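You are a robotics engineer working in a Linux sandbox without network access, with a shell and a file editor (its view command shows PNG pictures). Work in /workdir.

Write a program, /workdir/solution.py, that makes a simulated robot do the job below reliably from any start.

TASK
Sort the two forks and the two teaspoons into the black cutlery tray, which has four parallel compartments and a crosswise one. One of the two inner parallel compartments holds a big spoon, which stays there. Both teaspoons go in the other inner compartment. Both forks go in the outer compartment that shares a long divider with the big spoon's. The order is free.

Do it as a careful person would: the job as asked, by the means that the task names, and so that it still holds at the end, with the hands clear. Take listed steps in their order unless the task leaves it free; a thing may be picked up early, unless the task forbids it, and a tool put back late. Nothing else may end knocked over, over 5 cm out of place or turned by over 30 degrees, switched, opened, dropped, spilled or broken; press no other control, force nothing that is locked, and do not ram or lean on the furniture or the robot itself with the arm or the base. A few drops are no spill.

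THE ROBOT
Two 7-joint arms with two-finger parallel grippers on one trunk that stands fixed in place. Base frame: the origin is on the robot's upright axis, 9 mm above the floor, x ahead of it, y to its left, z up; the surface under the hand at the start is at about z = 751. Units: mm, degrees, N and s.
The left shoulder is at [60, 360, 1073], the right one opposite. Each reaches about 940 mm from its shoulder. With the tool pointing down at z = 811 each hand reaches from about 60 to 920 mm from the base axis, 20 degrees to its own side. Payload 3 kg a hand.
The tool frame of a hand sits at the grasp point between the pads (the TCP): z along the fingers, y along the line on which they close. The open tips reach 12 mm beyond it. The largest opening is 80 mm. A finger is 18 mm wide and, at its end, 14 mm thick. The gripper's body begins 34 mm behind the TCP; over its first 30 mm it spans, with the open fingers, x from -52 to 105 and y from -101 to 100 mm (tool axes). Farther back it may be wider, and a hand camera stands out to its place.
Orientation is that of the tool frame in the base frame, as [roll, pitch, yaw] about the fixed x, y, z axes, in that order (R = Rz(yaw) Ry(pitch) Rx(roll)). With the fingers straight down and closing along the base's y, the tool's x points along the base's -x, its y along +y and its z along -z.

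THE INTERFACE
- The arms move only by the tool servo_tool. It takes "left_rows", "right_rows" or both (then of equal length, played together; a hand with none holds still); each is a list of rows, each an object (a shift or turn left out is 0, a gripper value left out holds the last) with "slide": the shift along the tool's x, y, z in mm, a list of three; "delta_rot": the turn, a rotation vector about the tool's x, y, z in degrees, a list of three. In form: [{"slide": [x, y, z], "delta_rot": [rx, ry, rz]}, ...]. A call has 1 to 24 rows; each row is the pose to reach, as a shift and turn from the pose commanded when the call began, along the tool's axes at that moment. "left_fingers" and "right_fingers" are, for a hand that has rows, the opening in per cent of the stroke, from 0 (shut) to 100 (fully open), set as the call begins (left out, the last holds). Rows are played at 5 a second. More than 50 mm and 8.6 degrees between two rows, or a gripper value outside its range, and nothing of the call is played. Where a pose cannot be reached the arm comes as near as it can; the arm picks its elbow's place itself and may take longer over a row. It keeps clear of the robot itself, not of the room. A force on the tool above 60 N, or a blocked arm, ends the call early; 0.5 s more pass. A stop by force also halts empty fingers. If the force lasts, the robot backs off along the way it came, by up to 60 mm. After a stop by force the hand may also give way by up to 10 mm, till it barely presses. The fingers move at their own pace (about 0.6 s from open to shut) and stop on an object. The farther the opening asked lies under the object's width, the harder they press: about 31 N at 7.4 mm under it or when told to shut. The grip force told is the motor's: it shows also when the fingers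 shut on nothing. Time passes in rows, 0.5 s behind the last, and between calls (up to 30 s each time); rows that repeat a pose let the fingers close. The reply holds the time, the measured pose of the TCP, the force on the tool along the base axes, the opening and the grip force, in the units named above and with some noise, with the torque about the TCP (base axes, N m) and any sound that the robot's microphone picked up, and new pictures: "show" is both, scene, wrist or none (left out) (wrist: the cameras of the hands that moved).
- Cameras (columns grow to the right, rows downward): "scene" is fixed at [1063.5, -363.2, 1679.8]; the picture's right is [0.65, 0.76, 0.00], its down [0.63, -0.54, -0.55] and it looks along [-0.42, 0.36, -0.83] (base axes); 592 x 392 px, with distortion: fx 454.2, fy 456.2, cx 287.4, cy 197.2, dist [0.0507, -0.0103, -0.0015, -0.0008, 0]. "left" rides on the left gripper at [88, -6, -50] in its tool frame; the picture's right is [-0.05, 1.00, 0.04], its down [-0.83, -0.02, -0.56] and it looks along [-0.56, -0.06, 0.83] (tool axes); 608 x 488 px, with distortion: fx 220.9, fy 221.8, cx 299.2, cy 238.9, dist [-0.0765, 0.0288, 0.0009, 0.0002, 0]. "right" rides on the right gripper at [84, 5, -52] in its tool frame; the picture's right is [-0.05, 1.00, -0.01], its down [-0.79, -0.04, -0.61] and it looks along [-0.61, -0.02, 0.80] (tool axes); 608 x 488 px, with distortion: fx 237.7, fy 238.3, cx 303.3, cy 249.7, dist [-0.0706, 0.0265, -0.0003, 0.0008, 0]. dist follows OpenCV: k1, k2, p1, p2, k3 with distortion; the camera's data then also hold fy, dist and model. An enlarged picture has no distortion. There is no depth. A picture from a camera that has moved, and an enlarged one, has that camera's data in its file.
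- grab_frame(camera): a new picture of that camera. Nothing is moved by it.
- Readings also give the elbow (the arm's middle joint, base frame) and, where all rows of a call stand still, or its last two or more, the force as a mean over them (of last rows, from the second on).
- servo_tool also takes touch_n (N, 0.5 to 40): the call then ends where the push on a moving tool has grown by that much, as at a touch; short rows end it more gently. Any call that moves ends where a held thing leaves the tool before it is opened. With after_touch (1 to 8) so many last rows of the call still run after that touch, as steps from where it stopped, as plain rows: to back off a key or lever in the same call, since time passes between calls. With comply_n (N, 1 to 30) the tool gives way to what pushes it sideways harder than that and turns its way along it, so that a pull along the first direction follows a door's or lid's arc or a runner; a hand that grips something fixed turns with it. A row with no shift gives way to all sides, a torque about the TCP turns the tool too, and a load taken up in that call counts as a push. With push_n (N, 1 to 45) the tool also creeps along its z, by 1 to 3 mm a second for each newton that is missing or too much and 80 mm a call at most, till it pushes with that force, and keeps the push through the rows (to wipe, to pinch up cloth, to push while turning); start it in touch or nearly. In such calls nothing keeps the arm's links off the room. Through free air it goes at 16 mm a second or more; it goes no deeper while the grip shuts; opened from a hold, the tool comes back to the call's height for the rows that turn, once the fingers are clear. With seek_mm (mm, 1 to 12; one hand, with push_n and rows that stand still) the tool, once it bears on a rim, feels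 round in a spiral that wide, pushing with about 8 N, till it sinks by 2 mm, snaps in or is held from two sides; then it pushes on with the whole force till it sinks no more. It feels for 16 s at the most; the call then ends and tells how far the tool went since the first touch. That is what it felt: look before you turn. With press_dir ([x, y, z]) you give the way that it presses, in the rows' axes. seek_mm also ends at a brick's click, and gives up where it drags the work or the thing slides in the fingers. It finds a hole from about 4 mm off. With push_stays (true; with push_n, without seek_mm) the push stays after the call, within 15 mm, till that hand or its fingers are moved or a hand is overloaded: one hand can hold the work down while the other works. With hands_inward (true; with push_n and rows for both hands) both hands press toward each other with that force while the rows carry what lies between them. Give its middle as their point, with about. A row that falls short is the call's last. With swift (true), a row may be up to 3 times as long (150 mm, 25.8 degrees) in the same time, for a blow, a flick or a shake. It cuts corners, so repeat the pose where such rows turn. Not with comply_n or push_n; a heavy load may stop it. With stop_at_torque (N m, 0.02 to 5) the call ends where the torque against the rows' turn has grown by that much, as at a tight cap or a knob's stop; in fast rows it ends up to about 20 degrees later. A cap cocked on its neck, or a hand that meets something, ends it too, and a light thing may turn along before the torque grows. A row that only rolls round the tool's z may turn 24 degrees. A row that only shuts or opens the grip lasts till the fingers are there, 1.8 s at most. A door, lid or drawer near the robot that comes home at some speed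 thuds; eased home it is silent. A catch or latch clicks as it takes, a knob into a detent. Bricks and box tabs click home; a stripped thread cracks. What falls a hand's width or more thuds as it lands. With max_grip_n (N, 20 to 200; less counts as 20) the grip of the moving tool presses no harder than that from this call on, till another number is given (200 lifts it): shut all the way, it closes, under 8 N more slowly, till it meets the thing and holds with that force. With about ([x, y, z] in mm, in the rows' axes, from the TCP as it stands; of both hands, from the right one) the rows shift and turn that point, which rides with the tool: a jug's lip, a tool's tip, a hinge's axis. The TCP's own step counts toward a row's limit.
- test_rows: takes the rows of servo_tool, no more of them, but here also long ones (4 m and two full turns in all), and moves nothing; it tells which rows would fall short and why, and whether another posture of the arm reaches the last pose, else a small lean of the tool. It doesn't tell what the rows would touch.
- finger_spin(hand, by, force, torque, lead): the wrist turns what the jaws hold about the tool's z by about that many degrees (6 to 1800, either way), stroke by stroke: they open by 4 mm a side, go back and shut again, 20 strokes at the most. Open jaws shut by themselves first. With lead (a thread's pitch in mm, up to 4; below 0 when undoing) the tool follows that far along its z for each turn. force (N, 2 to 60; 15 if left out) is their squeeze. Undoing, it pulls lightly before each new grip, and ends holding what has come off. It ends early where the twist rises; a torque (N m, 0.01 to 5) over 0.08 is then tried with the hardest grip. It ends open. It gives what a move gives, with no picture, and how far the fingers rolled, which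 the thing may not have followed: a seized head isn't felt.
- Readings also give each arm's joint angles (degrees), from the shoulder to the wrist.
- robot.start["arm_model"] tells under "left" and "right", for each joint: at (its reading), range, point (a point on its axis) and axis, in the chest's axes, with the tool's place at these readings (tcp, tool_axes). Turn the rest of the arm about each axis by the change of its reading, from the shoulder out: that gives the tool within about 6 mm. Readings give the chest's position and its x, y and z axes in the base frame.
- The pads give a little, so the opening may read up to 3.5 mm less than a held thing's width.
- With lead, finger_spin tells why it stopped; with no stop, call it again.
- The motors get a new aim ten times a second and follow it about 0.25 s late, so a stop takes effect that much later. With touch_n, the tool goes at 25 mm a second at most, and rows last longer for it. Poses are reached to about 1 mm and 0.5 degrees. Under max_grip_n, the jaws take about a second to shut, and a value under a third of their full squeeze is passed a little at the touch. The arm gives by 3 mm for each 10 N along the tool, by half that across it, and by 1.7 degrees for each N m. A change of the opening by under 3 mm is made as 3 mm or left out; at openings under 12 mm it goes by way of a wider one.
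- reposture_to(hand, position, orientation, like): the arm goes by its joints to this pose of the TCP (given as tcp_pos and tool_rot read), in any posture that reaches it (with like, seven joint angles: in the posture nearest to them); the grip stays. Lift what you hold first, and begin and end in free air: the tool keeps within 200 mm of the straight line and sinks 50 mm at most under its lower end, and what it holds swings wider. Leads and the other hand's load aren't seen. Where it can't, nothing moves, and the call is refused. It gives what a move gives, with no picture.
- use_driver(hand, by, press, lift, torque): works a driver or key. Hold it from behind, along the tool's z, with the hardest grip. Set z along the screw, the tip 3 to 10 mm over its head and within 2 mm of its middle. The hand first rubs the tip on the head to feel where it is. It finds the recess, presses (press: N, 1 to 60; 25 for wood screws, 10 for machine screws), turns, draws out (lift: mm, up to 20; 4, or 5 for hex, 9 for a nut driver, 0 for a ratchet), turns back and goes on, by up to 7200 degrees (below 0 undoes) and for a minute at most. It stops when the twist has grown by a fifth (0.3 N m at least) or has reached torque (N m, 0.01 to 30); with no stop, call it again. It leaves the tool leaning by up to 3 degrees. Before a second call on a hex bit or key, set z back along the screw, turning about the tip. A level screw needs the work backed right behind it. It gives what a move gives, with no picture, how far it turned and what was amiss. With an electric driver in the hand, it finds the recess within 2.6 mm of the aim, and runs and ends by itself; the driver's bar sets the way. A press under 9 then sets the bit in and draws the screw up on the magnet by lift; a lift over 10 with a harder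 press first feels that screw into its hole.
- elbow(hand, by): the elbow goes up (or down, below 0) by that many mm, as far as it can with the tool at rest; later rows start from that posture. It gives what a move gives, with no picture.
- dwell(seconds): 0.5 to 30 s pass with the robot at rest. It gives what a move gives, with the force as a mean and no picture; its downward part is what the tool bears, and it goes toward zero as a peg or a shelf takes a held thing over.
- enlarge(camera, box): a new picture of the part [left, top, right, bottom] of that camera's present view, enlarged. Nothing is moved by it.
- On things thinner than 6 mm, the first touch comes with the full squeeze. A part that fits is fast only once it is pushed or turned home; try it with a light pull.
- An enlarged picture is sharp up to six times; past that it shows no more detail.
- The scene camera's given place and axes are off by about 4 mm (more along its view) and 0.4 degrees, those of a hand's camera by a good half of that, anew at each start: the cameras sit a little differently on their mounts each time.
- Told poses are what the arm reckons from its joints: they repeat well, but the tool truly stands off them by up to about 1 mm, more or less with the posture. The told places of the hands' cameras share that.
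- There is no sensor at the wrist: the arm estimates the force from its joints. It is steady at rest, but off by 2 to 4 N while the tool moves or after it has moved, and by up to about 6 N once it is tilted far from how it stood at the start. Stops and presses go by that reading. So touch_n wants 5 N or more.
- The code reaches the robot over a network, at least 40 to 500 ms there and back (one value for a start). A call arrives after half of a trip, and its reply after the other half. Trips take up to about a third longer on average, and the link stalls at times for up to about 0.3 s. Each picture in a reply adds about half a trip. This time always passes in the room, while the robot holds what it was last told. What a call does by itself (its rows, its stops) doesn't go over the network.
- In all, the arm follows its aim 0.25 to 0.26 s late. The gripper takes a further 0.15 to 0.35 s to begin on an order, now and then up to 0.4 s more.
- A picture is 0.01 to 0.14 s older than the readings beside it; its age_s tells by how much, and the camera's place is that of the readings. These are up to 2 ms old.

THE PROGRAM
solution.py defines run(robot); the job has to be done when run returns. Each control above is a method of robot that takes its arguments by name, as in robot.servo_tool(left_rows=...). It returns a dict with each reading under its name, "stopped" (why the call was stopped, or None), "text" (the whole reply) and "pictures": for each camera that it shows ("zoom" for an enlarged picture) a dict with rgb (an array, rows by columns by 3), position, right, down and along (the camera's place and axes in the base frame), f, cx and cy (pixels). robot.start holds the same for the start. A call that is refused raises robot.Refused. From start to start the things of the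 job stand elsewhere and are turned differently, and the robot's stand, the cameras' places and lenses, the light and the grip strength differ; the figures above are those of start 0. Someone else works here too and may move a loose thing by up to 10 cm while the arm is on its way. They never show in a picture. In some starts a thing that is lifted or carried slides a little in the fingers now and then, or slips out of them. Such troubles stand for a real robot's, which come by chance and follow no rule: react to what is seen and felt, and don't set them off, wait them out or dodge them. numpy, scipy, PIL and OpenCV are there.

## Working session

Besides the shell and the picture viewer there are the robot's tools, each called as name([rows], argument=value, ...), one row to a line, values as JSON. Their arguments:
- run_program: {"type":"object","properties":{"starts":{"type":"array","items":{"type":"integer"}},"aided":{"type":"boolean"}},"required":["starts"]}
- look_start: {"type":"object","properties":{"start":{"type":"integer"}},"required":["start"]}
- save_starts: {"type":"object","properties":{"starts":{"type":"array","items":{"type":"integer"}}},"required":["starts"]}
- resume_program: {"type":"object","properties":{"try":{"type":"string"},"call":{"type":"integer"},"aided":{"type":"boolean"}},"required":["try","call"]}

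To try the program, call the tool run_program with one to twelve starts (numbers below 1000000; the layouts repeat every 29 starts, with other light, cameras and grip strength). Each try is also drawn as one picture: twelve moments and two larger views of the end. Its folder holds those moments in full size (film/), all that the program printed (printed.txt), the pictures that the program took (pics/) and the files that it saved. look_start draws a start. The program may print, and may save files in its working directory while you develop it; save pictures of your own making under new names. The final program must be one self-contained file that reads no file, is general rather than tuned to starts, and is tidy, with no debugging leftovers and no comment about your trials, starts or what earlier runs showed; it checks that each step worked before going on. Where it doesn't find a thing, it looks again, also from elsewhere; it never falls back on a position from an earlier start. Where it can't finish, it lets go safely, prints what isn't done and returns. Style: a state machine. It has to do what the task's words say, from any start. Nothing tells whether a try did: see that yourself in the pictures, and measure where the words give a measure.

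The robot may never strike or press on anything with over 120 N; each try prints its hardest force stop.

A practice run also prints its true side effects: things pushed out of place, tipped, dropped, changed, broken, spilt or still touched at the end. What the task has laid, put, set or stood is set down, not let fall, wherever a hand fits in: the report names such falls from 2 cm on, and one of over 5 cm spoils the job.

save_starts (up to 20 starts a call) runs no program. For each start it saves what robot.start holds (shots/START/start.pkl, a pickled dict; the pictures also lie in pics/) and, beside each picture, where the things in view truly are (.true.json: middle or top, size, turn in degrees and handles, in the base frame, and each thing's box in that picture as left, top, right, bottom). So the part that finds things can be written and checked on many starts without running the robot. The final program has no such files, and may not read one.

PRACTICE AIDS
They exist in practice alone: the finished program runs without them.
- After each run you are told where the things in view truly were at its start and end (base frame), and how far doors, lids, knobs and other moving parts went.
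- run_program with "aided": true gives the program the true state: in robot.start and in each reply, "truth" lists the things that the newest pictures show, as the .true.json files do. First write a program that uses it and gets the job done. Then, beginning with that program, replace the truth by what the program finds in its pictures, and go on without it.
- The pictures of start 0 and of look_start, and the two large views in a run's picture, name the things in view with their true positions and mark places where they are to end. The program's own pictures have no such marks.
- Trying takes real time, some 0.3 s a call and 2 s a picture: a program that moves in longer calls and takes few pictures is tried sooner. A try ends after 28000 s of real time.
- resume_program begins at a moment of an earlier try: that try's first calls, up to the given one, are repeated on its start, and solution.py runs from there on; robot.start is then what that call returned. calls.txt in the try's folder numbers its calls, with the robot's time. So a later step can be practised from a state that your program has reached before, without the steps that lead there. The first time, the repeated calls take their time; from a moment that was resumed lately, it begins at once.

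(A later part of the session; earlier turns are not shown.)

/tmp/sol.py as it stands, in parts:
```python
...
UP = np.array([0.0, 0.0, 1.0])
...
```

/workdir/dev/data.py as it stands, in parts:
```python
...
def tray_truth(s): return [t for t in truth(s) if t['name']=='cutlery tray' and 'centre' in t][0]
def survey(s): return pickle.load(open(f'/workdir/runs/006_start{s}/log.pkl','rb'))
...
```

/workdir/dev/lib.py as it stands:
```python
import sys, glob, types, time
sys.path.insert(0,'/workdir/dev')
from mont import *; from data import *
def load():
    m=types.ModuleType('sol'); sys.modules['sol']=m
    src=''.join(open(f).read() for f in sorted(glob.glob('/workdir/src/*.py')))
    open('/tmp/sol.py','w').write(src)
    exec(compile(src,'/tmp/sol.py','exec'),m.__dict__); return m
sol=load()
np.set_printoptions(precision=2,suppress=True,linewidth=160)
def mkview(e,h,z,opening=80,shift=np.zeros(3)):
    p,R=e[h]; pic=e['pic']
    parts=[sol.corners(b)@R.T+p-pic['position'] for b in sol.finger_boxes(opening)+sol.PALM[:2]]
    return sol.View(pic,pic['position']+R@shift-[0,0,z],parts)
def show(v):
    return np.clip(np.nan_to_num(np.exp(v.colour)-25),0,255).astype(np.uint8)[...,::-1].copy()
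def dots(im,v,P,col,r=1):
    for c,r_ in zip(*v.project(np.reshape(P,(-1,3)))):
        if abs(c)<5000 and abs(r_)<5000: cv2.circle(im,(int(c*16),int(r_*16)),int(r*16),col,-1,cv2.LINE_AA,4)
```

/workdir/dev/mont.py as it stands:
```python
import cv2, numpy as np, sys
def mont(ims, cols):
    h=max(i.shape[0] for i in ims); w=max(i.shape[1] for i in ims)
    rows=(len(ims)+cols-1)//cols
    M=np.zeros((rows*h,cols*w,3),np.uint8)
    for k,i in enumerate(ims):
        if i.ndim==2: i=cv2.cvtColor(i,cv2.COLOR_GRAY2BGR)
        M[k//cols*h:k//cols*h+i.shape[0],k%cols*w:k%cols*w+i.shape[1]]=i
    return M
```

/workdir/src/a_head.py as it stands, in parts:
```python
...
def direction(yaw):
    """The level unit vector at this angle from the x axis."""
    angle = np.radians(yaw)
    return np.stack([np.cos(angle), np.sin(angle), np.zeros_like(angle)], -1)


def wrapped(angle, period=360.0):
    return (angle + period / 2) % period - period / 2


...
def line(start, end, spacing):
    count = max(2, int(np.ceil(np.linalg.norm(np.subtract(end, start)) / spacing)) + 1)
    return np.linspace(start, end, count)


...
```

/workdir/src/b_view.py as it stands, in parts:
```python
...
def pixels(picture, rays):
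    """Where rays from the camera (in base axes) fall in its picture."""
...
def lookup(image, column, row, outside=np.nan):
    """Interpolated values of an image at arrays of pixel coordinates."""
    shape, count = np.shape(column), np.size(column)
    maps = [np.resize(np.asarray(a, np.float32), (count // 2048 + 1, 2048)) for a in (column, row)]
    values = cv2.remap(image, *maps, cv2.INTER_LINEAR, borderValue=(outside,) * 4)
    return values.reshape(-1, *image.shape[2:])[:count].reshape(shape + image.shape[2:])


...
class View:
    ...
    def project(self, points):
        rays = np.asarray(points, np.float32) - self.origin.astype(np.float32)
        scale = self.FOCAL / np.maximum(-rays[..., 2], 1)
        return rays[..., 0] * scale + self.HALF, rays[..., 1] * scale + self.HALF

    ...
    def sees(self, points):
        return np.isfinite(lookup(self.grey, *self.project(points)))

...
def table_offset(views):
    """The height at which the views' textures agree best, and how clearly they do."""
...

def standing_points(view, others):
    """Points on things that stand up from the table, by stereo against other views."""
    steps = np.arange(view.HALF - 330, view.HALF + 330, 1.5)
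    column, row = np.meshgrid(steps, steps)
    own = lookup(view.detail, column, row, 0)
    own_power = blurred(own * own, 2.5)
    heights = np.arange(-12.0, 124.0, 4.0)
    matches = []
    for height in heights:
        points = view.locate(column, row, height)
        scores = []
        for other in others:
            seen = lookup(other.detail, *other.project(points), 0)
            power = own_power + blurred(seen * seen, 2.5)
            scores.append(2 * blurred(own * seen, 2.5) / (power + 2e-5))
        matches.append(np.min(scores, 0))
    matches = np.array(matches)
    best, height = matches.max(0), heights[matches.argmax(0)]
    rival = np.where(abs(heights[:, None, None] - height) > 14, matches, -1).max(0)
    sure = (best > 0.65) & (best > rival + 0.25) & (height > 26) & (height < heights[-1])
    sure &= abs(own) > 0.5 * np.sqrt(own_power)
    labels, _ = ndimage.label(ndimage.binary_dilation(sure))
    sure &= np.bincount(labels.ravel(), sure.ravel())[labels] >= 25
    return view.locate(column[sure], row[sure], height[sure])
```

View /workdir/view/a.png

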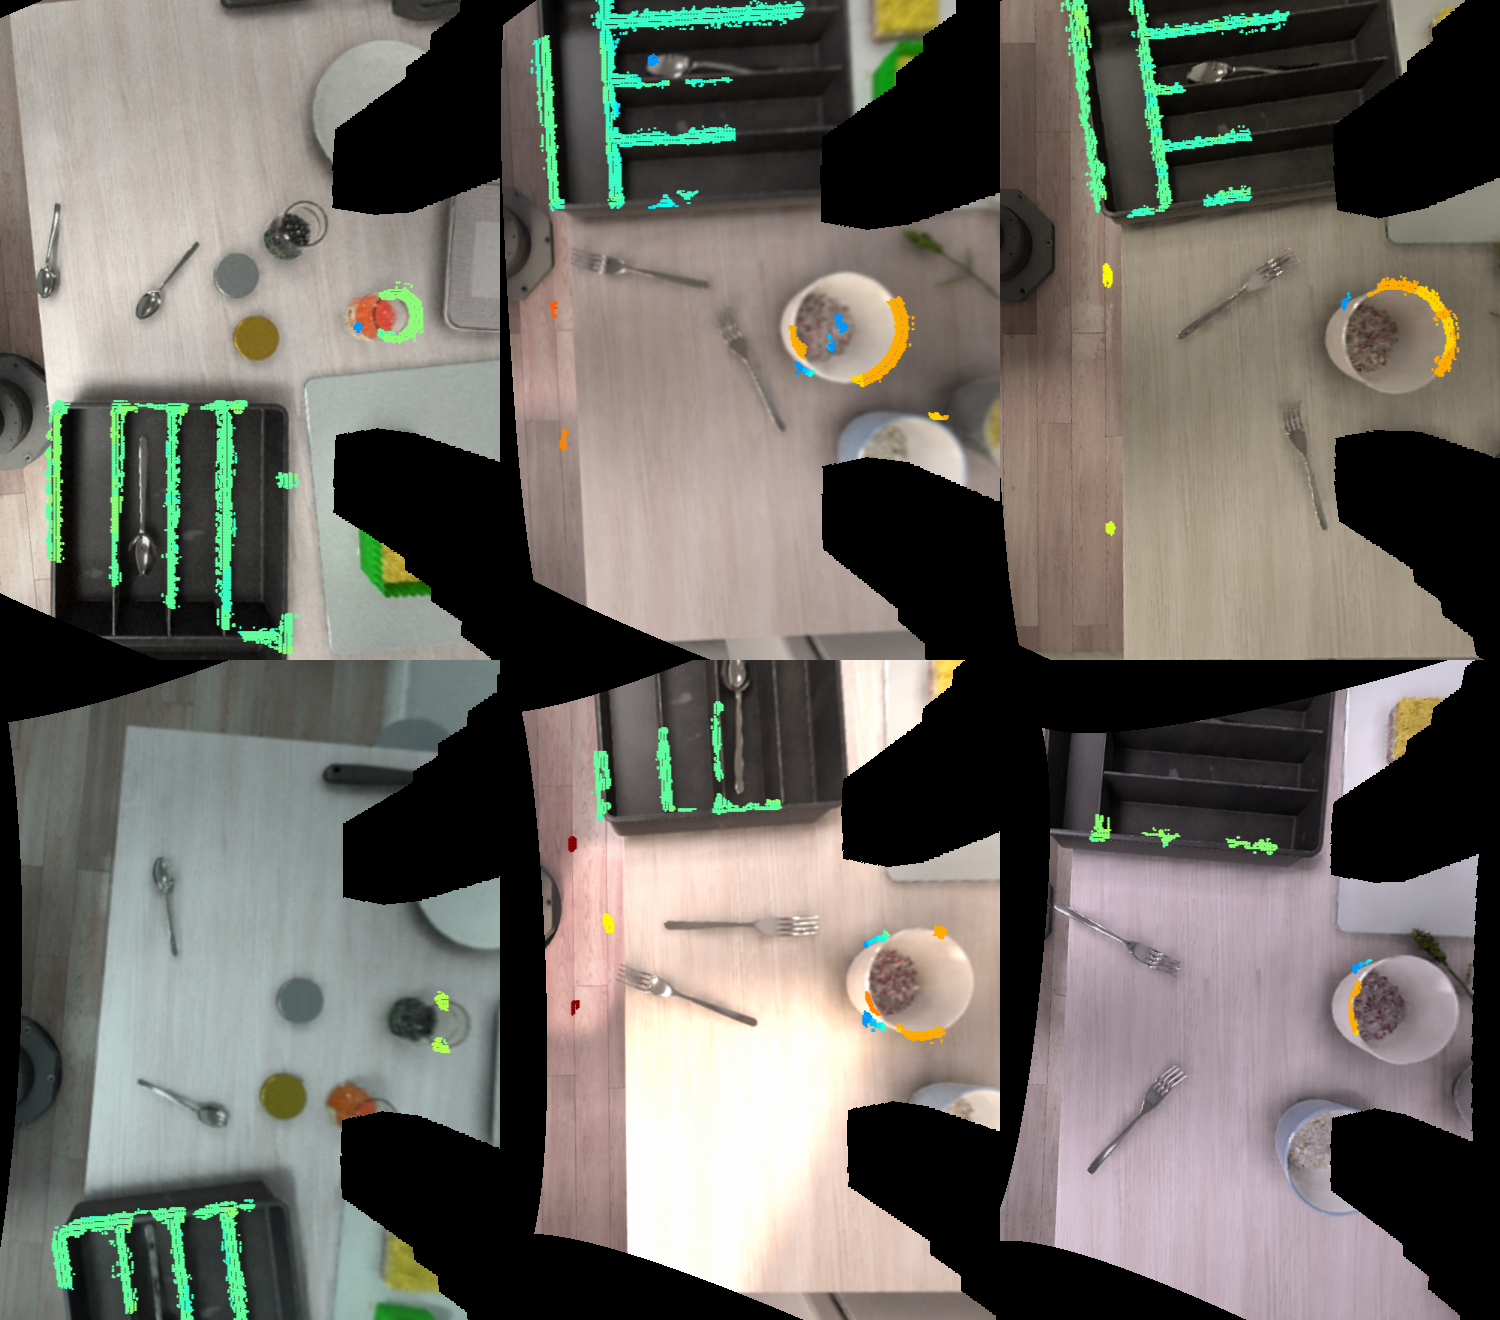

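```bash
cd /workdir; python3 - <<'E'
s=open('src/b_view.py').read()
s=s[:s.index('def standing_points')]
s+='''def edge_support(view, points, normals):
    """How well edges in the picture run through the points, across these normals (-1 to 1)."""
    field = lookup(view.edges, *view.project(points), 0)
    nx, ny = normals[..., 0], normals[..., 1]
    return field[..., 0] * (nx * nx - ny * ny) + field[..., 1] * 2 * nx * ny


EDGE, DARK_TO_PALE, PALE_LINE = range(3)


def contour_responses(view, points, normals, looks, offsets):
    """How much the picture has each contour point's look, at offsets along its normal."""
    size = ((view.origin[2] - points[:, 2]) / view.FOCAL)[:, None, None]
    across = points[:, None] + normals[:, None] * offsets[:, None] * size
    along = np.cross(UP, normals)[:, None] * size
    colours = np.mean([lookup(view.colour, *view.project(across + step * along))
                       for step in (-3, -1.5, 0, 1.5, 3)], 0)
    colours = ndimage.gaussian_filter1d(colours, 1.2, axis=1, mode="nearest")
    slope = np.gradient(colours, offsets, axis=1)
    grey = np.pad(colours.mean(-1), ((0, 0), (7, 7)), "edge")
    ridge = grey[:, 7:-7] - np.maximum(grey[:, :-14], grey[:, 14:])
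    strength = np.choose(looks[:, None], [np.sqrt((slope ** 2).mean(-1)), slope.mean(-1), ridge / 2])
    strength = np.maximum(np.nan_to_num(strength), 0)
    peaked = (strength / (ndimage.maximum_filter1d(strength, 7, axis=1) + 1e-9)) ** 6
    return peaked * strength ** 2 / (strength ** 2 + 0.04 ** 2)


def fit_contour(contour, guess, leeway, views, widths):
    """Pull a model's contour onto the pictures.

    contour(parameters, view) gives points, their normals and their looks. leeway is how
    far each parameter may be off its guess, and widths are the search widths in pixels.
    """
    guess, leeway = np.array(guess, float), np.array(leeway, float)
    scaled = np.zeros(len(guess))
    nudge = 1e-3
    for width in widths:
        offsets = np.arange(-3 * width - 4, 3 * width + 4.1, 0.5)
        responses, slopes = [], []
        for view in views:
            points, normals, looks = contour(guess + scaled * leeway, view)
            responses.append(contour_responses(view, points, normals, looks, offsets))
            rays = points - view.origin
            moves = np.array([contour(guess + (scaled + step) * leeway, view)[0] - points
                              for step in nudge * np.eye(len(guess))]) / nudge
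            moves -= rays * (moves[..., 2] / rays[:, 2])[..., None]
            slopes.append(((moves * normals).sum(-1) * view.FOCAL / -rays[:, 2]).T)
        responses, slopes = np.vstack(responses), np.vstack(slopes)
        change = np.zeros(len(guess))
        for _ in range(12):
            near = responses * np.exp(-0.5 * ((offsets - (slopes @ change)[:, None]) / width) ** 2)
            stiffness = slopes.T @ (slopes * near.sum(1)[:, None]) / (2 * width) ** 2
            pull = slopes.T @ (near @ offsets) / (2 * width) ** 2
            change = np.linalg.solve(stiffness + np.eye(len(guess)), pull - scaled)
        scaled += change
    return guess + scaled * leeway


# ------------------------------------------------------- bowls, jars and lids

# The rim heights and radii that are looked for: lids, jars, bowls.
ROUND_THINGS = [((8,), range(28, 38, 2)),
                (range(46, 62, 4), range(26, 38, 2)),
                (range(64, 84, 4), range(54, 70, 2))]


def find_round_things(views):
    """Bowls, jars and lids, each as the middle of its rim and its radius."""
    cell = 2.0
    origins = np.array([view.origin for view in views])
    low, high = origins.min(0) - 250, origins.max(0) + 400
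    x, y = np.meshgrid(np.arange(low[0], high[0], cell), np.arange(low[1] - 100, high[1], cell))
    found = []
    for heights, radii in ROUND_THINGS:
        for height in heights:
            plane = np.stack([x, y, np.full_like(x, height)], -1)
            field = sum(lookup(view.edges, *view.project(plane), 0) for view in views)
            field /= np.maximum(sum(view.sees(plane) for view in views), 2)[..., None]
            for radius in radii:
                steps = np.arange(-radius - 4, radius + 5, cell)
                offset = steps + 1j * steps[:, None]
                ring = np.exp(-0.5 * ((abs(offset) - radius) / 1.2) ** 2)
                ring = ring / ring.sum() * np.exp(2j * np.angle(offset))
                score = (cv2.filter2D(field[..., 0], -1, ring.real)
                         + cv2.filter2D(field[..., 1], -1, ring.imag))
                found += [(score[i, j], plane[i, j], radius) for i, j in np.argwhere(score > 0.2)]
    things = []
    for score, middle, radius in sorted(found, key=lambda entry: -entry[0]):
        if all(np.linalg.norm((middle - m)[:2]) > 0.85 * (radius + r) for m, r, _ in things):
            things.append((middle, radius, score))
    return things


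'''
open('src/b_view.py','w').write(s)
E
cat > src/c_tray.py <<'E'
# ------------------------------------------------------------------- the tray

@dataclass(frozen=True)
class Tray:
    """The tray. Its own x runs along the four lanes toward the crosswise compartment.

    The lanes are numbered 0 to 3 along its own y.
    """

    x: float
    y: float
    yaw: float
    length: float
    width: float
    height: float

    # The dividers' places and height, as shares of the tray's size.
    LANE_SHARE = 0.2365
    CROSS_SHARE = 0.287
    DIVIDER_SHARE = 0.93
    FLOOR = 4.0
    RIM = 7.0
    WALL = 13.0

    @property
    def middle(self):
        return np.array([self.x, self.y, 0.0])

    @property
    def axes(self):
        return np.array([direction(self.yaw), direction(self.yaw + 90), UP])

    @property
    def lane_width(self):
        return self.LANE_SHARE * self.width

    @property
    def lane_ends(self):
        return -self.length / 2 + self.WALL, self.CROSS_SHARE * self.length - 2

    def lane_middle(self, lane):
        return np.array([np.mean(self.lane_ends), (lane - 1.5) * self.lane_width, self.FLOOR])

    def to_table(self, points):
        return np.asarray(points) @ self.axes + self.middle

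    def to_tray(self, points):
        return (np.asarray(points) - self.middle) @ self.axes.T

    def covers(self, points, margin=0.0):
        local = abs(self.to_tray(points))
        return (local[..., 0] < self.length / 2 + margin) & (local[..., 1] < self.width / 2 + margin)

    def lane_of(self, piece):
        """The lane that the piece lies in from end to end, or None."""
        spine = self.to_tray(piece.spine())
        start, end = self.lane_ends
        if spine[:, 0].min() < start - 10 or spine[:, 0].max() > end + 8:
            return None
        lanes = np.floor(np.clip(spine[:, 1] / self.lane_width + 2, 0, 3.5))
        inside = self.covers(piece.spine()).all() and spine[:, 2].mean() < 0.75 * self.height
        return int(lanes[0]) if inside and np.ptp(lanes) == 0 else None

    def dividers(self):
        """The dividers' tops, each as its two ends in the tray's frame."""
        top, cross = self.DIVIDER_SHARE * self.height, self.CROSS_SHARE * self.length
        back, side = self.RIM - self.length / 2, self.width / 2 - self.RIM
        long = [[(back, y, top), (cross, y, top)] for y in self.lane_width * np.arange(-1, 2)]
        return np.array(long + [[(cross, -side, top), (cross, side, top)]])

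    def border(self, inset, height):
        """The four sides, anticlockwise, each as its two ends in the tray's frame."""
        x, y = self.length / 2 - inset, self.width / 2 - inset
        ends = np.array([(x, -y, height), (x, y, height), (-x, y, height), (-x, -y, height)])
        return np.stack([ends, np.roll(ends, -1, 0)], 1)

    def wall_tops(self):
        """Points all over the tops of the rim and the dividers."""
        lines = [*self.border(0, self.height), *self.border(self.RIM, self.height),
                 *self.border(self.WALL - 2, self.height / 2),
                 *(self.dividers() + (1.5, 1.5, 0)), *(self.dividers() - (1.5, 1.5, 0))]
        return self.to_table(np.vstack([line(start, end, 6) for start, end in lines]))

    def outer_sides(self, view):
        """Which sides show their rim against the background, hiding their outer wall."""
        x, y, z = self.to_tray(view.origin)
        beyond = np.array([x, y, -x, -y]) - np.array([self.length, self.width] * 2) / 2
        return beyond < 0.1 * (z - self.height)

    def contour(self, sides):
        """Points, normals and looks, by line, of the dividers and these sides of the rim."""
        lines = np.concatenate([self.dividers() - 0.5 * UP, self.border(0, self.height - 2)[sides]])
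        spans = lines[:, 1] - lines[:, 0]
        points = lines[:, :1] + spans[:, None] * np.linspace(0.07, 0.93, 36)[:, None]
        normals = np.cross(spans, UP) / np.linalg.norm(spans, axis=1, keepdims=True)
        looks = np.where(np.arange(len(lines)) < 4, PALE_LINE, DARK_TO_PALE)
        return (self.to_table(points).reshape(-1, 3), np.repeat(normals @ self.axes, 36, 0),
                np.repeat(looks, 36))

    def fitted(self, views, leeway, widths):
        def contour(values, view):
            return Tray(*values).contour(self.outer_sides(view))

        guess = (self.x, self.y, self.yaw, self.length, self.width, self.height)
        return Tray(*fit_contour(contour, guess, leeway, views, widths))

    def support(self, views):
        """How well the pictures show the tray's lines, the weaker ones counting most (0 to 1)."""
        total, count = np.zeros(8), np.zeros(8)
        offsets = np.arange(-6, 6.1, 0.5)
        for view in views:
            sides = self.outer_sides(view)
            points, normals, looks = self.contour(sides)
            found = contour_responses(view, points, normals, looks, offsets)[:, abs(offsets) <= 2.5]
            shown = np.concatenate([np.ones(4, bool), sides])
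            total[shown] += found.max(1).reshape(-1, 36).sum(1)
            count[shown] += view.sees(points).reshape(-1, 36).sum(1)
        shares = total[count > 5] / count[count > 5]
        return float(np.exp(np.log(shares + 0.01).mean())) if len(shares) > 2 else 0.0


def find_tray(views):
    """The tray as the pictures show it, or None."""
    cell = 3.0
    x, y = np.meshgrid(np.arange(300, 1100, cell), np.arange(-550, 550, cell))
    plane = np.stack([x, y, np.full_like(x, 48)], -1)
    dark, seen = np.zeros(x.shape), np.zeros(x.shape)
    for view in views:
        grey = lookup(view.grey, *view.project(plane))
        black, pale = np.nanpercentile(grey, (3, 85))
        dark += grey < 0.45 * black + 0.55 * pale
        seen += np.isfinite(grey)
    mask = ((dark > 0.7 * seen) & (seen >= min(2, len(views)))).astype(np.uint8)
    mask = cv2.morphologyEx(mask, cv2.MORPH_CLOSE, np.ones((4, 4), np.uint8))
    mask = ndimage.binary_fill_holes(mask).astype(np.uint8)
    disc = cv2.getStructuringElement(cv2.MORPH_ELLIPSE, (41, 41))
    blobs, _ = cv2.findContours(cv2.morphologyEx(mask, cv2.MORPH_OPEN, disc),
                                cv2.RETR_EXTERNAL, cv2.CHAIN_APPROX_SIMPLE)
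    fits = []
    for blob in blobs:
        (column, row), _, angle = cv2.minAreaRect(blob)
        if cv2.contourArea(blob) * cell ** 2 < 200 ** 2:
            continue
        middle = np.array([x[0, 0] + column * cell, y[0, 0] + row * cell])
        near = sorted(views, key=lambda view: np.linalg.norm(view.origin[:2] - middle))[:4]
        for yaw in angle + np.arange(0, 360, 90):
            size = [np.ptp(blob[:, 0] @ direction(a)[:2]) * cell for a in (yaw, yaw + 90)]
            guess = Tray(*middle, yaw, *np.clip(size, (320, 260), (410, 330)), 50)
            tray = guess.fitted(near, (15, 15, 4, 15, 15, 3), (9, 5, 3, 2, 1.5))
            fits.append((tray.support(near), tray))
    support, tray = max(fits, key=lambda fit: fit[0], default=(0, None))
    print([round(f[0],2) for f in fits])
    return tray if support > 0.3 else None


E
cat > dev/t.py <<'E'
from lib import *
ims=[]
for s in S:
    L=survey(s); T=tray_truth(s); z=T['foot_top_z'][0]; A=[]
    for h in('left','right'):
        V=[mkview(L[f'{h}{k}'],h,z) for k in range(4)]
        o,q=sol.table_offset(V[1:])
        for v in V: v.origin[2]-=o
        A+=V
    t=time.time(); R=sol.find_round_things(A[1:4])+sol.find_round_things(A[5:]); t1=time.time()
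    tr=sol.find_tray(A); t2=time.time()
    print(s,np.array([t1-t,t2-t1]),'tray err',np.array([tr.x-T['centre'][0],tr.y-T['centre'][1],sol.wrapped(tr.yaw-T['yaw']-90),tr.length-T['size'][1],tr.width-T['size'][0],tr.height-T['size'][2]]))
    print('    ',' '.join(f'({m[0]:.0f},{m[1]:.0f},h{m[2]:.0f},r{r}:{sc:.2f})' for m,r,sc in R))
E
python3 dev/t.py
```

```text
[0.91, 0.22, 0.57, 0.22]
1 [4.64 0.5 ] tray err [ 0.65 -0.91 -0.72  1.17 -0.8  -3.11]
     (878,264,h76,r60:0.69) (918,476,h68,r60:0.52) (542,28,h46,r26:0.37) (672,26,h50,r32:0.36) (520,94,h54,r36:0.36) (752,94,h54,r36:0.34) (602,22,h50,r36:0.34) (730,32,h50,r26:0.31) (912,-100,h50,r36:0.31) (538,-22,h8,r32:0.31) (934,-34,h50,r30:0.31) (608,-34,h8,r28:0.29) (586,710,h8,r28:0.28) (678,-52,h8,r28:0.27) (976,-80,h8,r32:0.27) (902,730,h8,r28:0.26) (352,166,h46,r26:0.25) (884,-16,h8,r30:0.25) (662,248,h8,r36:0.25) (384,310,h80,r68:0.24) (656,172,h8,r36:0.23) (966,230,h8,r36:0.23) (730,166,h8,r32:0.22) (688,92,h54,r36:0.21) (714,758,h8,r36:0.21) (748,-18,h8,r28:0.21) (748,-76,h8,r28:0.20) (632,-82,h8,r28:0.20) (644,764,h8,r36:0.20) (566,196,h68,r58:0.20) (763,-326,h8,r32:0.90) (925,-356,h50,r28:0.74) (737,-416,h8,r32:0.68) (807,-470,h58,r28:0.67) (543,16,h8,r30:0.41) (603,12,h58,r34:0.41) (757,80,h8,r36:0.39) (767,-220,h50,r26:0.38) (671,10,h58,r34:0.38) (737,28,h46,r28:0.37) (545,-212,h46,r28:0.37) (675,-210,h54,r36:0.36) (611,78,h8,r34:0.36) (685,80,h8,r36:0.35) (673,-50,h58,r36:0.31) (543,-48,h8,r32:0.31) (1015,-376,h46,r32:0.31) (605,-46,h58,r34:0.30) (613,-218,h54,r28:0.30) (345,-280,h46,r28:0.29) (543,-162,h8,r30:0.29) (529,80,h8,r36:0.28) (949,-12,h8,r36:0.28) (621,-366,h8,r28:0.27) (865,-590,h80,r68:0.26) (677,-146,h46,r36:0.26) (341,-162,h46,r30:0.26) (735,-24,h46,r26:0.25) (543,-110,h8,r28:0.25) (1013,-472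,h68,r56:0.25) (751,148,h8,r36:0.25) (891,-740,h46,r36:0.25) (637,150,h8,r36:0.24) (913,-80,h76,r54:0.24) (861,-246,h8,r28:0.23) (467,-174,h46,r28:0.23) (885,-16,h8,r28:0.23) (671,-392,h8,r36:0.22) (463,-410,h8,r28:0.22) (751,-150,h8,r28:0.21) (493,-266,h8,r28:0.21) (735,-774,h46,r32:0.21) (901,-160,h58,r36:0.21) (619,-124,h46,r26:0.21) (471,-2,h54,r26:0.21) (537,150,h50,r26:0.20) (897,-450,h64,r68:0.20)
[0.15, 0.81, 0.15, 0.52]
2 [4.07 0.57] tray err [ 1.28 -0.44  0.57 -2.35 -1.46 -0.46]
     (846,332,h72,r60:0.81) (924,492,h68,r60:0.48) (536,-38,h8,r34:0.42) (536,-104,h8,r32:0.36) (604,-2,h46,r36:0.34) (840,-78,h46,r26:0.33) (936,-66,h46,r36:0.33) (538,154,h46,r36:0.33) (612,68,h8,r36:0.32) (622,132,h8,r28:0.32) (836,52,h46,r34:0.30) (846,-4,h46,r26:0.30) (536,22,h58,r36:0.29) (830,124,h8,r32:0.27) (626,222,h8,r36:0.26) (992,424,h58,r32:0.26) (960,-6,h8,r32:0.24) (592,-66,h46,r30:0.24) (546,86,h46,r30:0.24) (888,132,h8,r28:0.24) (684,-22,h46,r28:0.23) (780,-38,h76,r58:0.23) (872,-42,h8,r28:0.23) (980,-104,h8,r32:0.22) (1024,510,h54,r26:0.21) (924,40,h50,r36:0.21) (340,264,h8,r30:0.21) (778,70,h58,r36:0.21) (986,238,h8,r36:0.21) (730,-268,h8,r32:0.88) (870,-320,h54,r28:0.71) (930,-456,h8,r32:0.61) (802,-438,h8,r32:0.52) (536,-96,h46,r26:0.37) (878,-450,h54,r26:0.37) (830,40,h50,r36:0.35) (600,-12,h46,r36:0.34) (806,114,h64,r54:0.34) (824,-36,h54,r36:0.34) (772,-740,h8,r28:0.33) (934,-736,h8,r28:0.33) (606,-78,h8,r28:0.32) (950,4,h46,r30:0.30) (988,-462,h8,r28:0.30) (896,56,h46,r26:0.30) (542,-356,h8,r28:0.29) (648,-272,h8,r28:0.27) (890,-694,h46,r28:0.27) (696,-32,h8,r28:0.27) (536,-50,h8,r28:0.27) (606,56,h8,r36:0.26) (998,-348,h46,r34:0.26) (668,-178,h8,r36:0.26) (930,104,h8,r30:0.26) (820,-92,h8,r28:0.25) (878,-198,h8,r28:0.25) (542,16,h8,r28:0.25) (988,50,h8,r28:0.24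) (764,-8,h46,r26:0.23) (730,110,h8,r28:0.23) (892,-566,h80,r68:0.23) (840,-758,h8,r28:0.23) (846,-664,h58,r34:0.23) (482,-746,h8,r28:0.23) (332,-266,h8,r30:0.23) (724,42,h58,r36:0.22) (352,-164,h46,r26:0.22) (544,154,h50,r30:0.21) (514,-162,h8,r28:0.21) (920,-326,h8,r30:0.21) (720,-776,h58,r34:0.21) (746,-702,h50,r26:0.20)
[0.17, 0.85, 0.18, 0.52]
3 [4.24 0.55] tray err [-1.58 -0.81  0.19  0.15 -0.55 -0.39]
     (994,374,h76,r62:0.46) (580,-104,h8,r36:0.41) (574,-46,h50,r32:0.41) (688,80,h8,r36:0.38) (610,168,h50,r36:0.38) (912,20,h8,r28:0.38) (652,18,h46,r34:0.37) (868,-8,h46,r26:0.37) (878,56,h46,r26:0.36) (640,-44,h54,r36:0.34) (900,-46,h8,r28:0.33) (676,156,h50,r36:0.32) (856,-74,h46,r26:0.32) (584,12,h50,r34:0.31) (984,540,h80,r60:0.30) (662,-104,h58,r26:0.30) (650,824,h8,r30:0.29) (824,58,h46,r36:0.26) (600,66,h8,r28:0.25) (326,266,h8,r30:0.25) (624,768,h8,r30:0.24) (812,-8,h46,r36:0.24) (784,-66,h58,r36:0.23) (988,-38,h46,r26:0.23) (842,118,h8,r32:0.22) (750,62,h8,r28:0.22) (380,178,h80,r66:0.21) (720,-54,h58,r36:0.21) (778,134,h8,r36:0.20) (841,-196,h8,r32:0.82) (989,-402,h8,r30:0.61) (865,-322,h8,r34:0.44) (973,-272,h46,r26:0.42) (577,-52,h46,r36:0.41) (1011,36,h54,r28:0.39) (651,8,h46,r34:0.38) (857,-26,h46,r34:0.37) (869,98,h58,r36:0.36) (935,-394,h54,r34:0.36) (861,36,h50,r36:0.36) (665,74,h8,r36:0.32) (641,-60,h46,r36:0.32) (877,-706,h8,r28:0.30) (589,-378,h8,r28:0.29) (941,78,h46,r34:0.28) (705,-252,h8,r28:0.28) (591,-126,h8,r28:0.28) (601,-776,h8,r30:0.28) (687,-776,h8,r28:0.26) (731,4,h46,r28:0.26) (735,-776,h8,r28:0.26) (681,-148,h8,r34:0.25) (837,-100,h54,r36:0.25) (927,14,h46,r32:0.25) (979,124,h8,r36:0.25) (747,-160,h8,r34:0.24) (783,54,h46,r36:0.24) (795,-24,h54,r36:0.23) (599,14,h46,r26:0.23) (677,132,h8,r28:0.22) (931,-762,h8,r34:0.22) (767,114,h8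,r28:0.22) (621,-210,h68,r66:0.22) (579,-720,h8,r28:0.21) (613,152,h58,r26:0.21) (811,-774,h8,r28:0.21)
[0.18, 0.91, 0.18, 0.57]
4 [3.88 0.56] tray err [ 0.23 -0.44 -0.08 -1.68 -2.34  1.37]
     (902,351,h68,r62:0.71) (560,-65,h50,r36:0.41) (644,11,h50,r36:0.38) (896,-17,h46,r26:0.38) (572,-5,h8,r34:0.37) (654,77,h46,r36:0.37) (882,-81,h50,r26:0.37) (592,169,h58,r36:0.36) (926,-55,h8,r30:0.33) (648,-57,h8,r36:0.33) (662,155,h58,r36:0.30) (330,271,h8,r30:0.29) (944,535,h72,r60:0.27) (964,193,h8,r28:0.27) (844,-33,h46,r26:0.27) (582,53,h8,r34:0.25) (376,181,h72,r66:0.25) (898,127,h58,r30:0.25) (952,109,h8,r34:0.25) (720,-13,h46,r26:0.24) (774,-11,h46,r36:0.23) (822,127,h8,r36:0.23) (608,763,h8,r32:0.23) (590,111,h8,r32:0.22) (784,59,h46,r36:0.22) (1014,81,h54,r30:0.22) (722,71,h50,r36:0.20) (854,-249,h8,r32:0.90) (986,-295,h50,r28:0.78) (960,-385,h58,r26:0.68) (874,-349,h8,r32:0.59) (880,31,h58,r36:0.38) (572,-65,h46,r28:0.38) (876,-33,h54,r36:0.37) (902,99,h8,r30:0.34) (912,-391,h54,r28:0.32) (598,-137,h8,r28:0.30) (994,47,h46,r36:0.29) (964,107,h46,r28:0.29) (640,3,h8,r34:0.28) (694,-339,h8,r28:0.28) (884,-697,h8,r28:0.28) (736,-1,h50,r30:0.28) (804,-249,h58,r26:0.28) (634,-69,h54,r36:0.28) (794,-25,h58,r36:0.27) (824,-779,h8,r34:0.26) (742,-779,h8,r34:0.26) (844,107,h8,r28:0.26) (904,-779,h8,r34:0.26) (580,-15,h8,r30:0.25) (712,-491,h8,r28:0.25) (806,57,h46,r36:0.24) (968,-779,h8,r34:0.24) (620,-779,h8,r34:0.24) (658,71,h8,r36:0.23) (772,117,h8,r28:0.22) (846,-77,h46,r26:0.22) (824,-361,h58,r28:0.22) (740,59,h8,r36:0.21) (1006,-391,h8,r28:0.21) (648,-145,h8,r28:0.21) (832,-719,h8,r28:0.21) (884,-113,h46,r26:0.21) (936,-295,h46,r26:0.21) (796,-79,h54,r26:0.20) (680,-779,h8,r34:0.20) (724,-59,h46,r26:0.20)
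[0.89, 0.15, 0.53, 0.16]
5 [4.92 0.54] tray err [ 1.35  0.36 -0.28  1.07  3.36 -5.78]
     (879,398,h76,r60:0.77) (849,552,h64,r62:0.43) (673,-24,h58,r34:0.40) (585,256,h8,r30:0.40) (547,40,h8,r34:0.39) (699,178,h54,r36:0.39) (793,234,h46,r36:0.39) (735,-46,h50,r26:0.37) (573,200,h50,r30:0.36) (543,-60,h8,r28:0.36) (635,144,h8,r28:0.35) (605,-18,h58,r34:0.34) (791,176,h50,r26:0.34) (615,-70,h8,r28:0.31) (685,-80,h8,r28:0.30) (729,-104,h46,r28:0.30) (613,40,h58,r34:0.29) (547,-12,h58,r26:0.28) (681,36,h58,r36:0.27) (645,192,h50,r28:0.26) (977,-0,h8,r28:0.25) (551,100,h58,r36:0.25) (933,40,h46,r26:0.25) (493,612,h8,r36:0.24) (695,116,h46,r36:0.24) (731,238,h8,r30:0.23) (769,-4,h50,r26:0.23) (883,264,h8,r28:0.23) (939,156,h54,r28:0.23) (643,250,h8,r30:0.23) (793,-54,h8,r28:0.23) (779,44,h46,r26:0.22) (1011,774,h50,r28:0.22) (487,680,h8,r36:0.21) (823,142,h8,r28:0.21) (607,334,h8,r32:0.21) (685,826,h50,r26:0.20) (798,-198,h8,r32:0.91) (822,-334,h8,r34:0.76) (980,-306,h8,r32:0.74) (948,116,h50,r30:0.63) (894,-182,h8,r34:0.50) (552,-30,h50,r26:0.37) (928,-312,h58,r28:0.36) (898,64,h80,r54:0.36) (882,-644,h8,r28:0.35) (680,-34,h46,r36:0.34) (698,108,h46,r36:0.33) (750,-46,h50,r36:0.33) (628,110,h50,r34:0.32) (620,-36,h46,r26:0.31) (556,16,h8,r28:0.28) (548,-96,h8,r28:0.27) (688,28,h46,r36:0.27) (1012,108,h58,r28:0.26) (934,0,h46,r32:0.26) (758,136,h54,r28:0.26) (696,-164,h8,r28:0.25) (972,50,h8,r28:0.25) (850,-608,h46,r26:0.25) (564,76,h46,r26:0.25) (602,-692,h8,r28:0.25) (570,130,h8,r28:0.23) (636,-508,h8,r28:0.23) (586,-514,h8,r28:0.22) (762,80,h58,r36:0.22) (586,-178,h64,r66:0.22) (948,-174,h8,r30:0.22) (378,-318,h80,r68:0.21) (898,136,h8,r30:0.21) (382,-186,h80,r64:0.21)
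[0.52, 0.15, 0.89, 0.16]
6 [5.13 0.53] tray err [ 0.35 -1.82  0.31 -1.76 -1.22 -1.81]
     (928,332,h76,r60:0.59) (590,100,h50,r34:0.35) (672,90,h50,r36:0.33) (672,-30,h8,r28:0.31) (744,80,h50,r36:0.31) (666,-90,h8,r32:0.28) (596,-4,h8,r34:0.27) (752,-22,h46,r28:0.27) (838,26,h46,r26:0.25) (594,-62,h8,r34:0.25) (866,-16,h8,r28:0.25) (666,28,h58,r36:0.24) (832,90,h58,r26:0.24) (772,-66,h8,r28:0.24) (832,-78,h46,r26:0.23) (722,-66,h46,r26:0.23) (914,786,h8,r28:0.22) (606,48,h8,r28:0.21) (754,26,h46,r28:0.21) (998,-64,h46,r26:0.21) (918,-46,h8,r28:0.21) (604,370,h8,r28:0.21) (860,-333,h8,r32:0.89) (984,-381,h8,r32:0.77) (880,-425,h8,r34:0.73) (606,147,h8,r36:0.49) (672,85,h50,r36:0.46) (972,-289,h46,r26:0.44) (810,87,h46,r34:0.44) (746,89,h46,r34:0.43) (598,81,h58,r36:0.42) (810,-225,h58,r26:0.41) (572,-199,h50,r36:0.40) (738,-91,h8,r28:0.40) (660,-135,h50,r36:0.39) (930,-383,h54,r28:0.39) (680,147,h8,r36:0.37) (596,-133,h46,r32:0.37) (788,-151,h46,r26:0.34) (342,-279,h46,r30:0.34) (1016,-283,h46,r26:0.33) (728,-143,h54,r34:0.31) (858,-137,h8,r28:0.31) (778,147,h46,r28:0.31) (834,147,h46,r32:0.30) (892,-731,h8,r28:0.30) (318,-155,h8,r36:0.29) (760,-325,h8,r28:0.29) (670,-55,h8,r30:0.29) (768,21,h8,r28:0.27) (744,-25,h50,r28:0.27) (596,-757,h8,r28:0.26) (820,-3,h8,r28:0.26) (598,19,h58,r36:0.26) (668,23,h58,r36:0.26) (856,-217,h8,r28:0.26) (642,-591,h8,r30:0.26) (818,-53,h8,r28:0.25) (604,-37,h8,r30:0.25) (764,-221,h54,r26:0.24) (600,-279,h8,r30:0.24) (814,-109,h8,r28:0.21) (862,-693,h54,r26:0.21) (900,-781,h8,r30:0.21) (952,-749,h8,r34:0.21) (650,-203,h8,r34:0.20) (838,-753,h8,r30:0.20)
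[0.21, 0.88, 0.2, 0.57]
7 [4.37 0.54] tray err [-1.82  0.2   0.34 -1.53 -3.19  0.4 ]
     (816,449,h72,r60:0.67) (834,675,h68,r60:0.66) (540,7,h8,r32:0.41) (498,273,h46,r36:0.39) (594,157,h8,r30:0.39) (970,193,h8,r34:0.39) (774,-83,h50,r26:0.39) (648,219,h46,r34:0.38) (732,-21,h50,r26:0.38) (918,-73,h58,r28:0.37) (524,213,h46,r26:0.37) (672,-19,h50,r34:0.37) (712,297,h46,r36:0.37) (608,-31,h46,r34:0.36) (914,201,h58,r30:0.35) (590,223,h46,r26:0.33) (716,225,h50,r36:0.32) (656,143,h46,r34:0.29) (608,45,h46,r26:0.28) (798,609,h58,r28:0.27) (448,231,h46,r26:0.27) (550,-45,h46,r26:0.27) (604,-101,h46,r36:0.27) (480,481,h8,r28:0.26) (664,69,h46,r34:0.26) (538,61,h54,r30:0.26) (526,137,h8,r30:0.26) (566,279,h50,r36:0.26) (540,-101,h46,r30:0.25) (454,95,h46,r36:0.25) (636,287,h46,r36:0.24) (472,561,h8,r28:0.23) (690,-69,h8,r28:0.23) (906,715,h8,r32:0.22) (734,55,h46,r36:0.21) (726,145,h46,r36:0.21) (1016,405,h8,r28:0.21) (797,-149,h8,r34:0.89) (837,-229,h8,r34:0.79) (991,-241,h8,r32:0.62) (669,-21,h46,r36:0.38) (535,-35,h46,r36:0.38) (937,-245,h54,r30:0.38) (605,-31,h46,r32:0.35) (737,-21,h54,r36:0.34) (919,147,h58,r28:0.34) (977,-139,h46,r28:0.33) (659,71,h46,r36:0.31) (597,-141,h8,r28:0.30) (783,19,h8,r28:0.30) (783,-319,h8,r28:0.28) (931,-151,h54,r26:0.27) (585,-649,h8,r28:0.25) (911,37,h46,r36:0.25) (539,23,h8,r28:0.24) (651,131,h46,r34:0.24) (589,117,h54,r30:0.24) (909,97,h58,r26:0.22) (959,-195,h58,r26:0.22) (609,21,h46,r26:0.22) (535,71,h8,r28:0.22) (795,-89,h8,r28:0.21) (1009,-189,h58,r26:0.21) (769,139,h8,r28:0.21) (951,-395,h64,r66:0.21) (793,85,h46,r26:0.21) (647,-117,h8,r36:0.21) (849,-675,h8,r28:0.21) (723,-73,h50,r26:0.20) (981,99,h8,r30:0.20) (547,-89,h46,r26:0.20) (631,-697,h8,r28:0.20) (725,-293,h8,r36:0.20)
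[0.8, 0.16, 0.53, 0.17]
11 [4.41 0.56] tray err [ 7.05 -0.15 -0.6  -9.42 -4.03  3.79]
     (921,476,h68,r62:0.46) (877,654,h72,r62:0.43) (787,14,h54,r34:0.43) (985,178,h8,r36:0.39) (509,36,h46,r34:0.38) (519,-30,h50,r36:0.38) (487,166,h46,r36:0.38) (495,100,h46,r34:0.36) (687,202,h50,r36:0.36) (813,-40,h8,r32:0.35) (759,214,h46,r36:0.35) (929,188,h58,r30:0.35) (699,132,h46,r36:0.35) (723,74,h8,r34:0.34) (717,10,h54,r36:0.34) (561,-94,h46,r34:0.33) (505,-94,h46,r26:0.30) (875,294,h8,r28:0.29) (331,270,h8,r28:0.25) (983,758,h50,r34:0.25) (1011,400,h8,r28:0.24) (779,70,h54,r32:0.24) (625,58,h8,r34:0.23) (667,-94,h64,r68:0.23) (563,52,h54,r32:0.23) (749,-48,h8,r30:0.23) (589,-36,h46,r26:0.22) (461,220,h8,r28:0.22) (825,-94,h8,r28:0.22) (959,394,h46,r26:0.22) (359,178,h64,r54:0.22) (601,184,h8,r34:0.22) (563,104,h46,r28:0.21) (641,-0,h58,r36:0.21) (615,640,h8,r36:0.20) (433,88,h46,r36:0.20) (429,156,h46,r26:0.20) (796,-184,h8,r32:0.90) (800,-280,h8,r34:0.76) (960,-264,h8,r32:0.67) (958,-174,h46,r28:0.49) (928,144,h54,r28:0.43) (510,-32,h46,r36:0.41) (500,30,h50,r34:0.39) (700,66,h46,r36:0.38) (798,2,h46,r26:0.37) (880,-614,h8,r28:0.36) (824,48,h8,r28:0.36) (722,-76,h8,r28:0.34) (882,90,h80,r54:0.34) (712,-2,h50,r36:0.32) (1010,-162,h8,r32:0.30) (704,-318,h8,r28:0.30) (846,-582,h50,r26:0.29) (908,-262,h58,r28:0.29) (694,122,h54,r30:0.28) (908,-182,h46,r30:0.27) (910,20,h58,r34:0.27) (952,90,h8,r28:0.26) (774,42,h8,r28:0.26) (626,-96,h8,r28:0.26) (614,108,h8,r28:0.25) (488,94,h50,r34:0.25) (968,-406,h64,r68:0.25) (990,-214,h46,r26:0.24) (598,50,h46,r36:0.23) (580,-652,h8,r28:0.23) (384,-310,h64,r62:0.21) (1016,144,h64,r56:0.21) (448,-24,h46,r32:0.20) (380,-184,h80,r68:0.20) (782,90,h46,r26:0.20)
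[0.55, 0.15, 0.92, 0.16]
13 [5.39 0.53] tray err [ 2.59 -3.94  0.14 -1.85 -1.53 -1.5 ]
     (964,403,h76,r60:0.43) (606,-81,h46,r36:0.43) (814,-73,h46,r26:0.42) (752,-77,h46,r36:0.41) (680,-81,h46,r36:0.40) (598,143,h54,r34:0.36) (680,141,h54,r34:0.35) (686,15,h8,r28:0.34) (760,139,h50,r30:0.33) (754,-9,h46,r32:0.32) (614,-5,h46,r34:0.30) (652,325,h8,r36:0.26) (998,-47,h8,r32:0.26) (678,69,h58,r36:0.26) (874,-77,h8,r28:0.25) (382,305,h80,r68:0.25) (838,147,h58,r26:0.25) (984,113,h46,r30:0.24) (936,591,h68,r62:0.24) (844,-21,h46,r28:0.24) (614,81,h50,r32:0.24) (884,135,h8,r28:0.24) (550,447,h8,r28:0.23) (760,43,h54,r26:0.23) (960,-11,h46,r26:0.22) (386,175,h80,r66:0.22) (926,215,h8,r28:0.21) (988,309,h46,r30:0.21) (762,89,h46,r28:0.20) (832,-238,h8,r32:0.89) (852,-378,h8,r34:0.73) (960,-220,h8,r28:0.59) (912,-234,h50,r30:0.47) (988,-334,h46,r26:0.45) (610,-136,h8,r36:0.40) (762,-36,h8,r28:0.38) (684,146,h46,r36:0.37) (614,146,h46,r36:0.37) (618,-68,h46,r32:0.37) (684,-68,h46,r34:0.36) (738,-76,h46,r26:0.33) (852,-144,h46,r26:0.33) (854,-640,h8,r28:0.31) (752,146,h50,r36:0.31) (690,4,h8,r28:0.31) (640,-250,h8,r28:0.30) (814,118,h58,r28:0.29) (684,80,h46,r36:0.29) (988,90,h46,r30:0.29) (936,78,h8,r32:0.28) (620,82,h46,r32:0.28) (812,-76,h46,r26:0.28) (664,-436,h8,r28:0.28) (758,64,h46,r34:0.27) (600,-782,h8,r36:0.27) (898,-704,h8,r36:0.26) (626,20,h8,r32:0.26) (980,146,h46,r26:0.26) (902,36,h46,r28:0.26) (592,-720,h8,r28:0.25) (384,-312,h80,r68:0.25) (388,-182,h80,r66:0.24) (584,-216,h8,r36:0.24) (852,86,h46,r26:0.22) (824,-604,h46,r26:0.22) (584,-276,h8,r34:0.21) (792,-138,h50,r34:0.21) (662,-782,h8,r36:0.21) (836,-36,h8,r28:0.20) (1016,-218,h8,r34:0.20)
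[0.58, 0.2, 0.88, 0.2]
16 [3.6  0.54] tray err [-2.49  2.22 -0.17 -3.43  0.67 -1.9 ]
     (904,358,h76,r60:0.53) (806,152,h50,r26:0.44) (832,530,h72,r58:0.44) (622,46,h8,r36:0.34) (524,116,h50,r36:0.32) (804,56,h46,r36:0.31) (608,108,h8,r28:0.28) (898,230,h8,r28:0.27) (542,10,h8,r30:0.27) (840,120,h8,r28:0.25) (534,274,h8,r28:0.24) (536,214,h8,r28:0.24) (610,-26,h8,r36:0.22) (756,148,h54,r26:0.22) (548,-68,h8,r32:0.22) (530,530,h8,r36:0.21) (692,52,h8,r36:0.20) (834,-192,h8,r32:0.92) (850,-350,h8,r34:0.73) (946,-384,h46,r28:0.65) (974,-208,h50,r26:0.55) (962,88,h46,r26:0.43) (540,-122,h54,r36:0.39) (798,-26,h58,r36:0.36) (896,-386,h46,r30:0.36) (602,-30,h46,r36:0.35) (836,-662,h8,r28:0.32) (802,54,h50,r36:0.31) (928,-222,h46,r28:0.31) (558,-274,h8,r34:0.30) (854,14,h8,r28:0.30) (786,-204,h58,r26:0.29) (908,94,h8,r30:0.29) (1014,-348,h50,r32:0.29) (602,-122,h46,r26:0.28) (780,-386,h8,r28:0.28) (810,120,h46,r26:0.28) (830,-104,h46,r26:0.27) (1014,144,h8,r32:0.27) (674,-16,h46,r30:0.26) (736,-26,h54,r36:0.25) (968,12,h8,r30:0.24) (544,-38,h46,r26:0.24) (598,34,h54,r36:0.23) (378,-184,h68,r64:0.23) (1014,-288,h58,r34:0.22) (780,-76,h50,r26:0.22) (802,-748,h8,r30:0.22) (558,-210,h8,r36:0.22) (810,-624,h46,r26:0.22) (964,-266,h50,r30:0.22) (1000,-398,h8,r28:0.22) (914,-682,h8,r34:0.22) (932,-24,h46,r26:0.21) (958,144,h46,r32:0.21) (376,-312,h68,r66:0.21) (856,82,h58,r32:0.20)
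```

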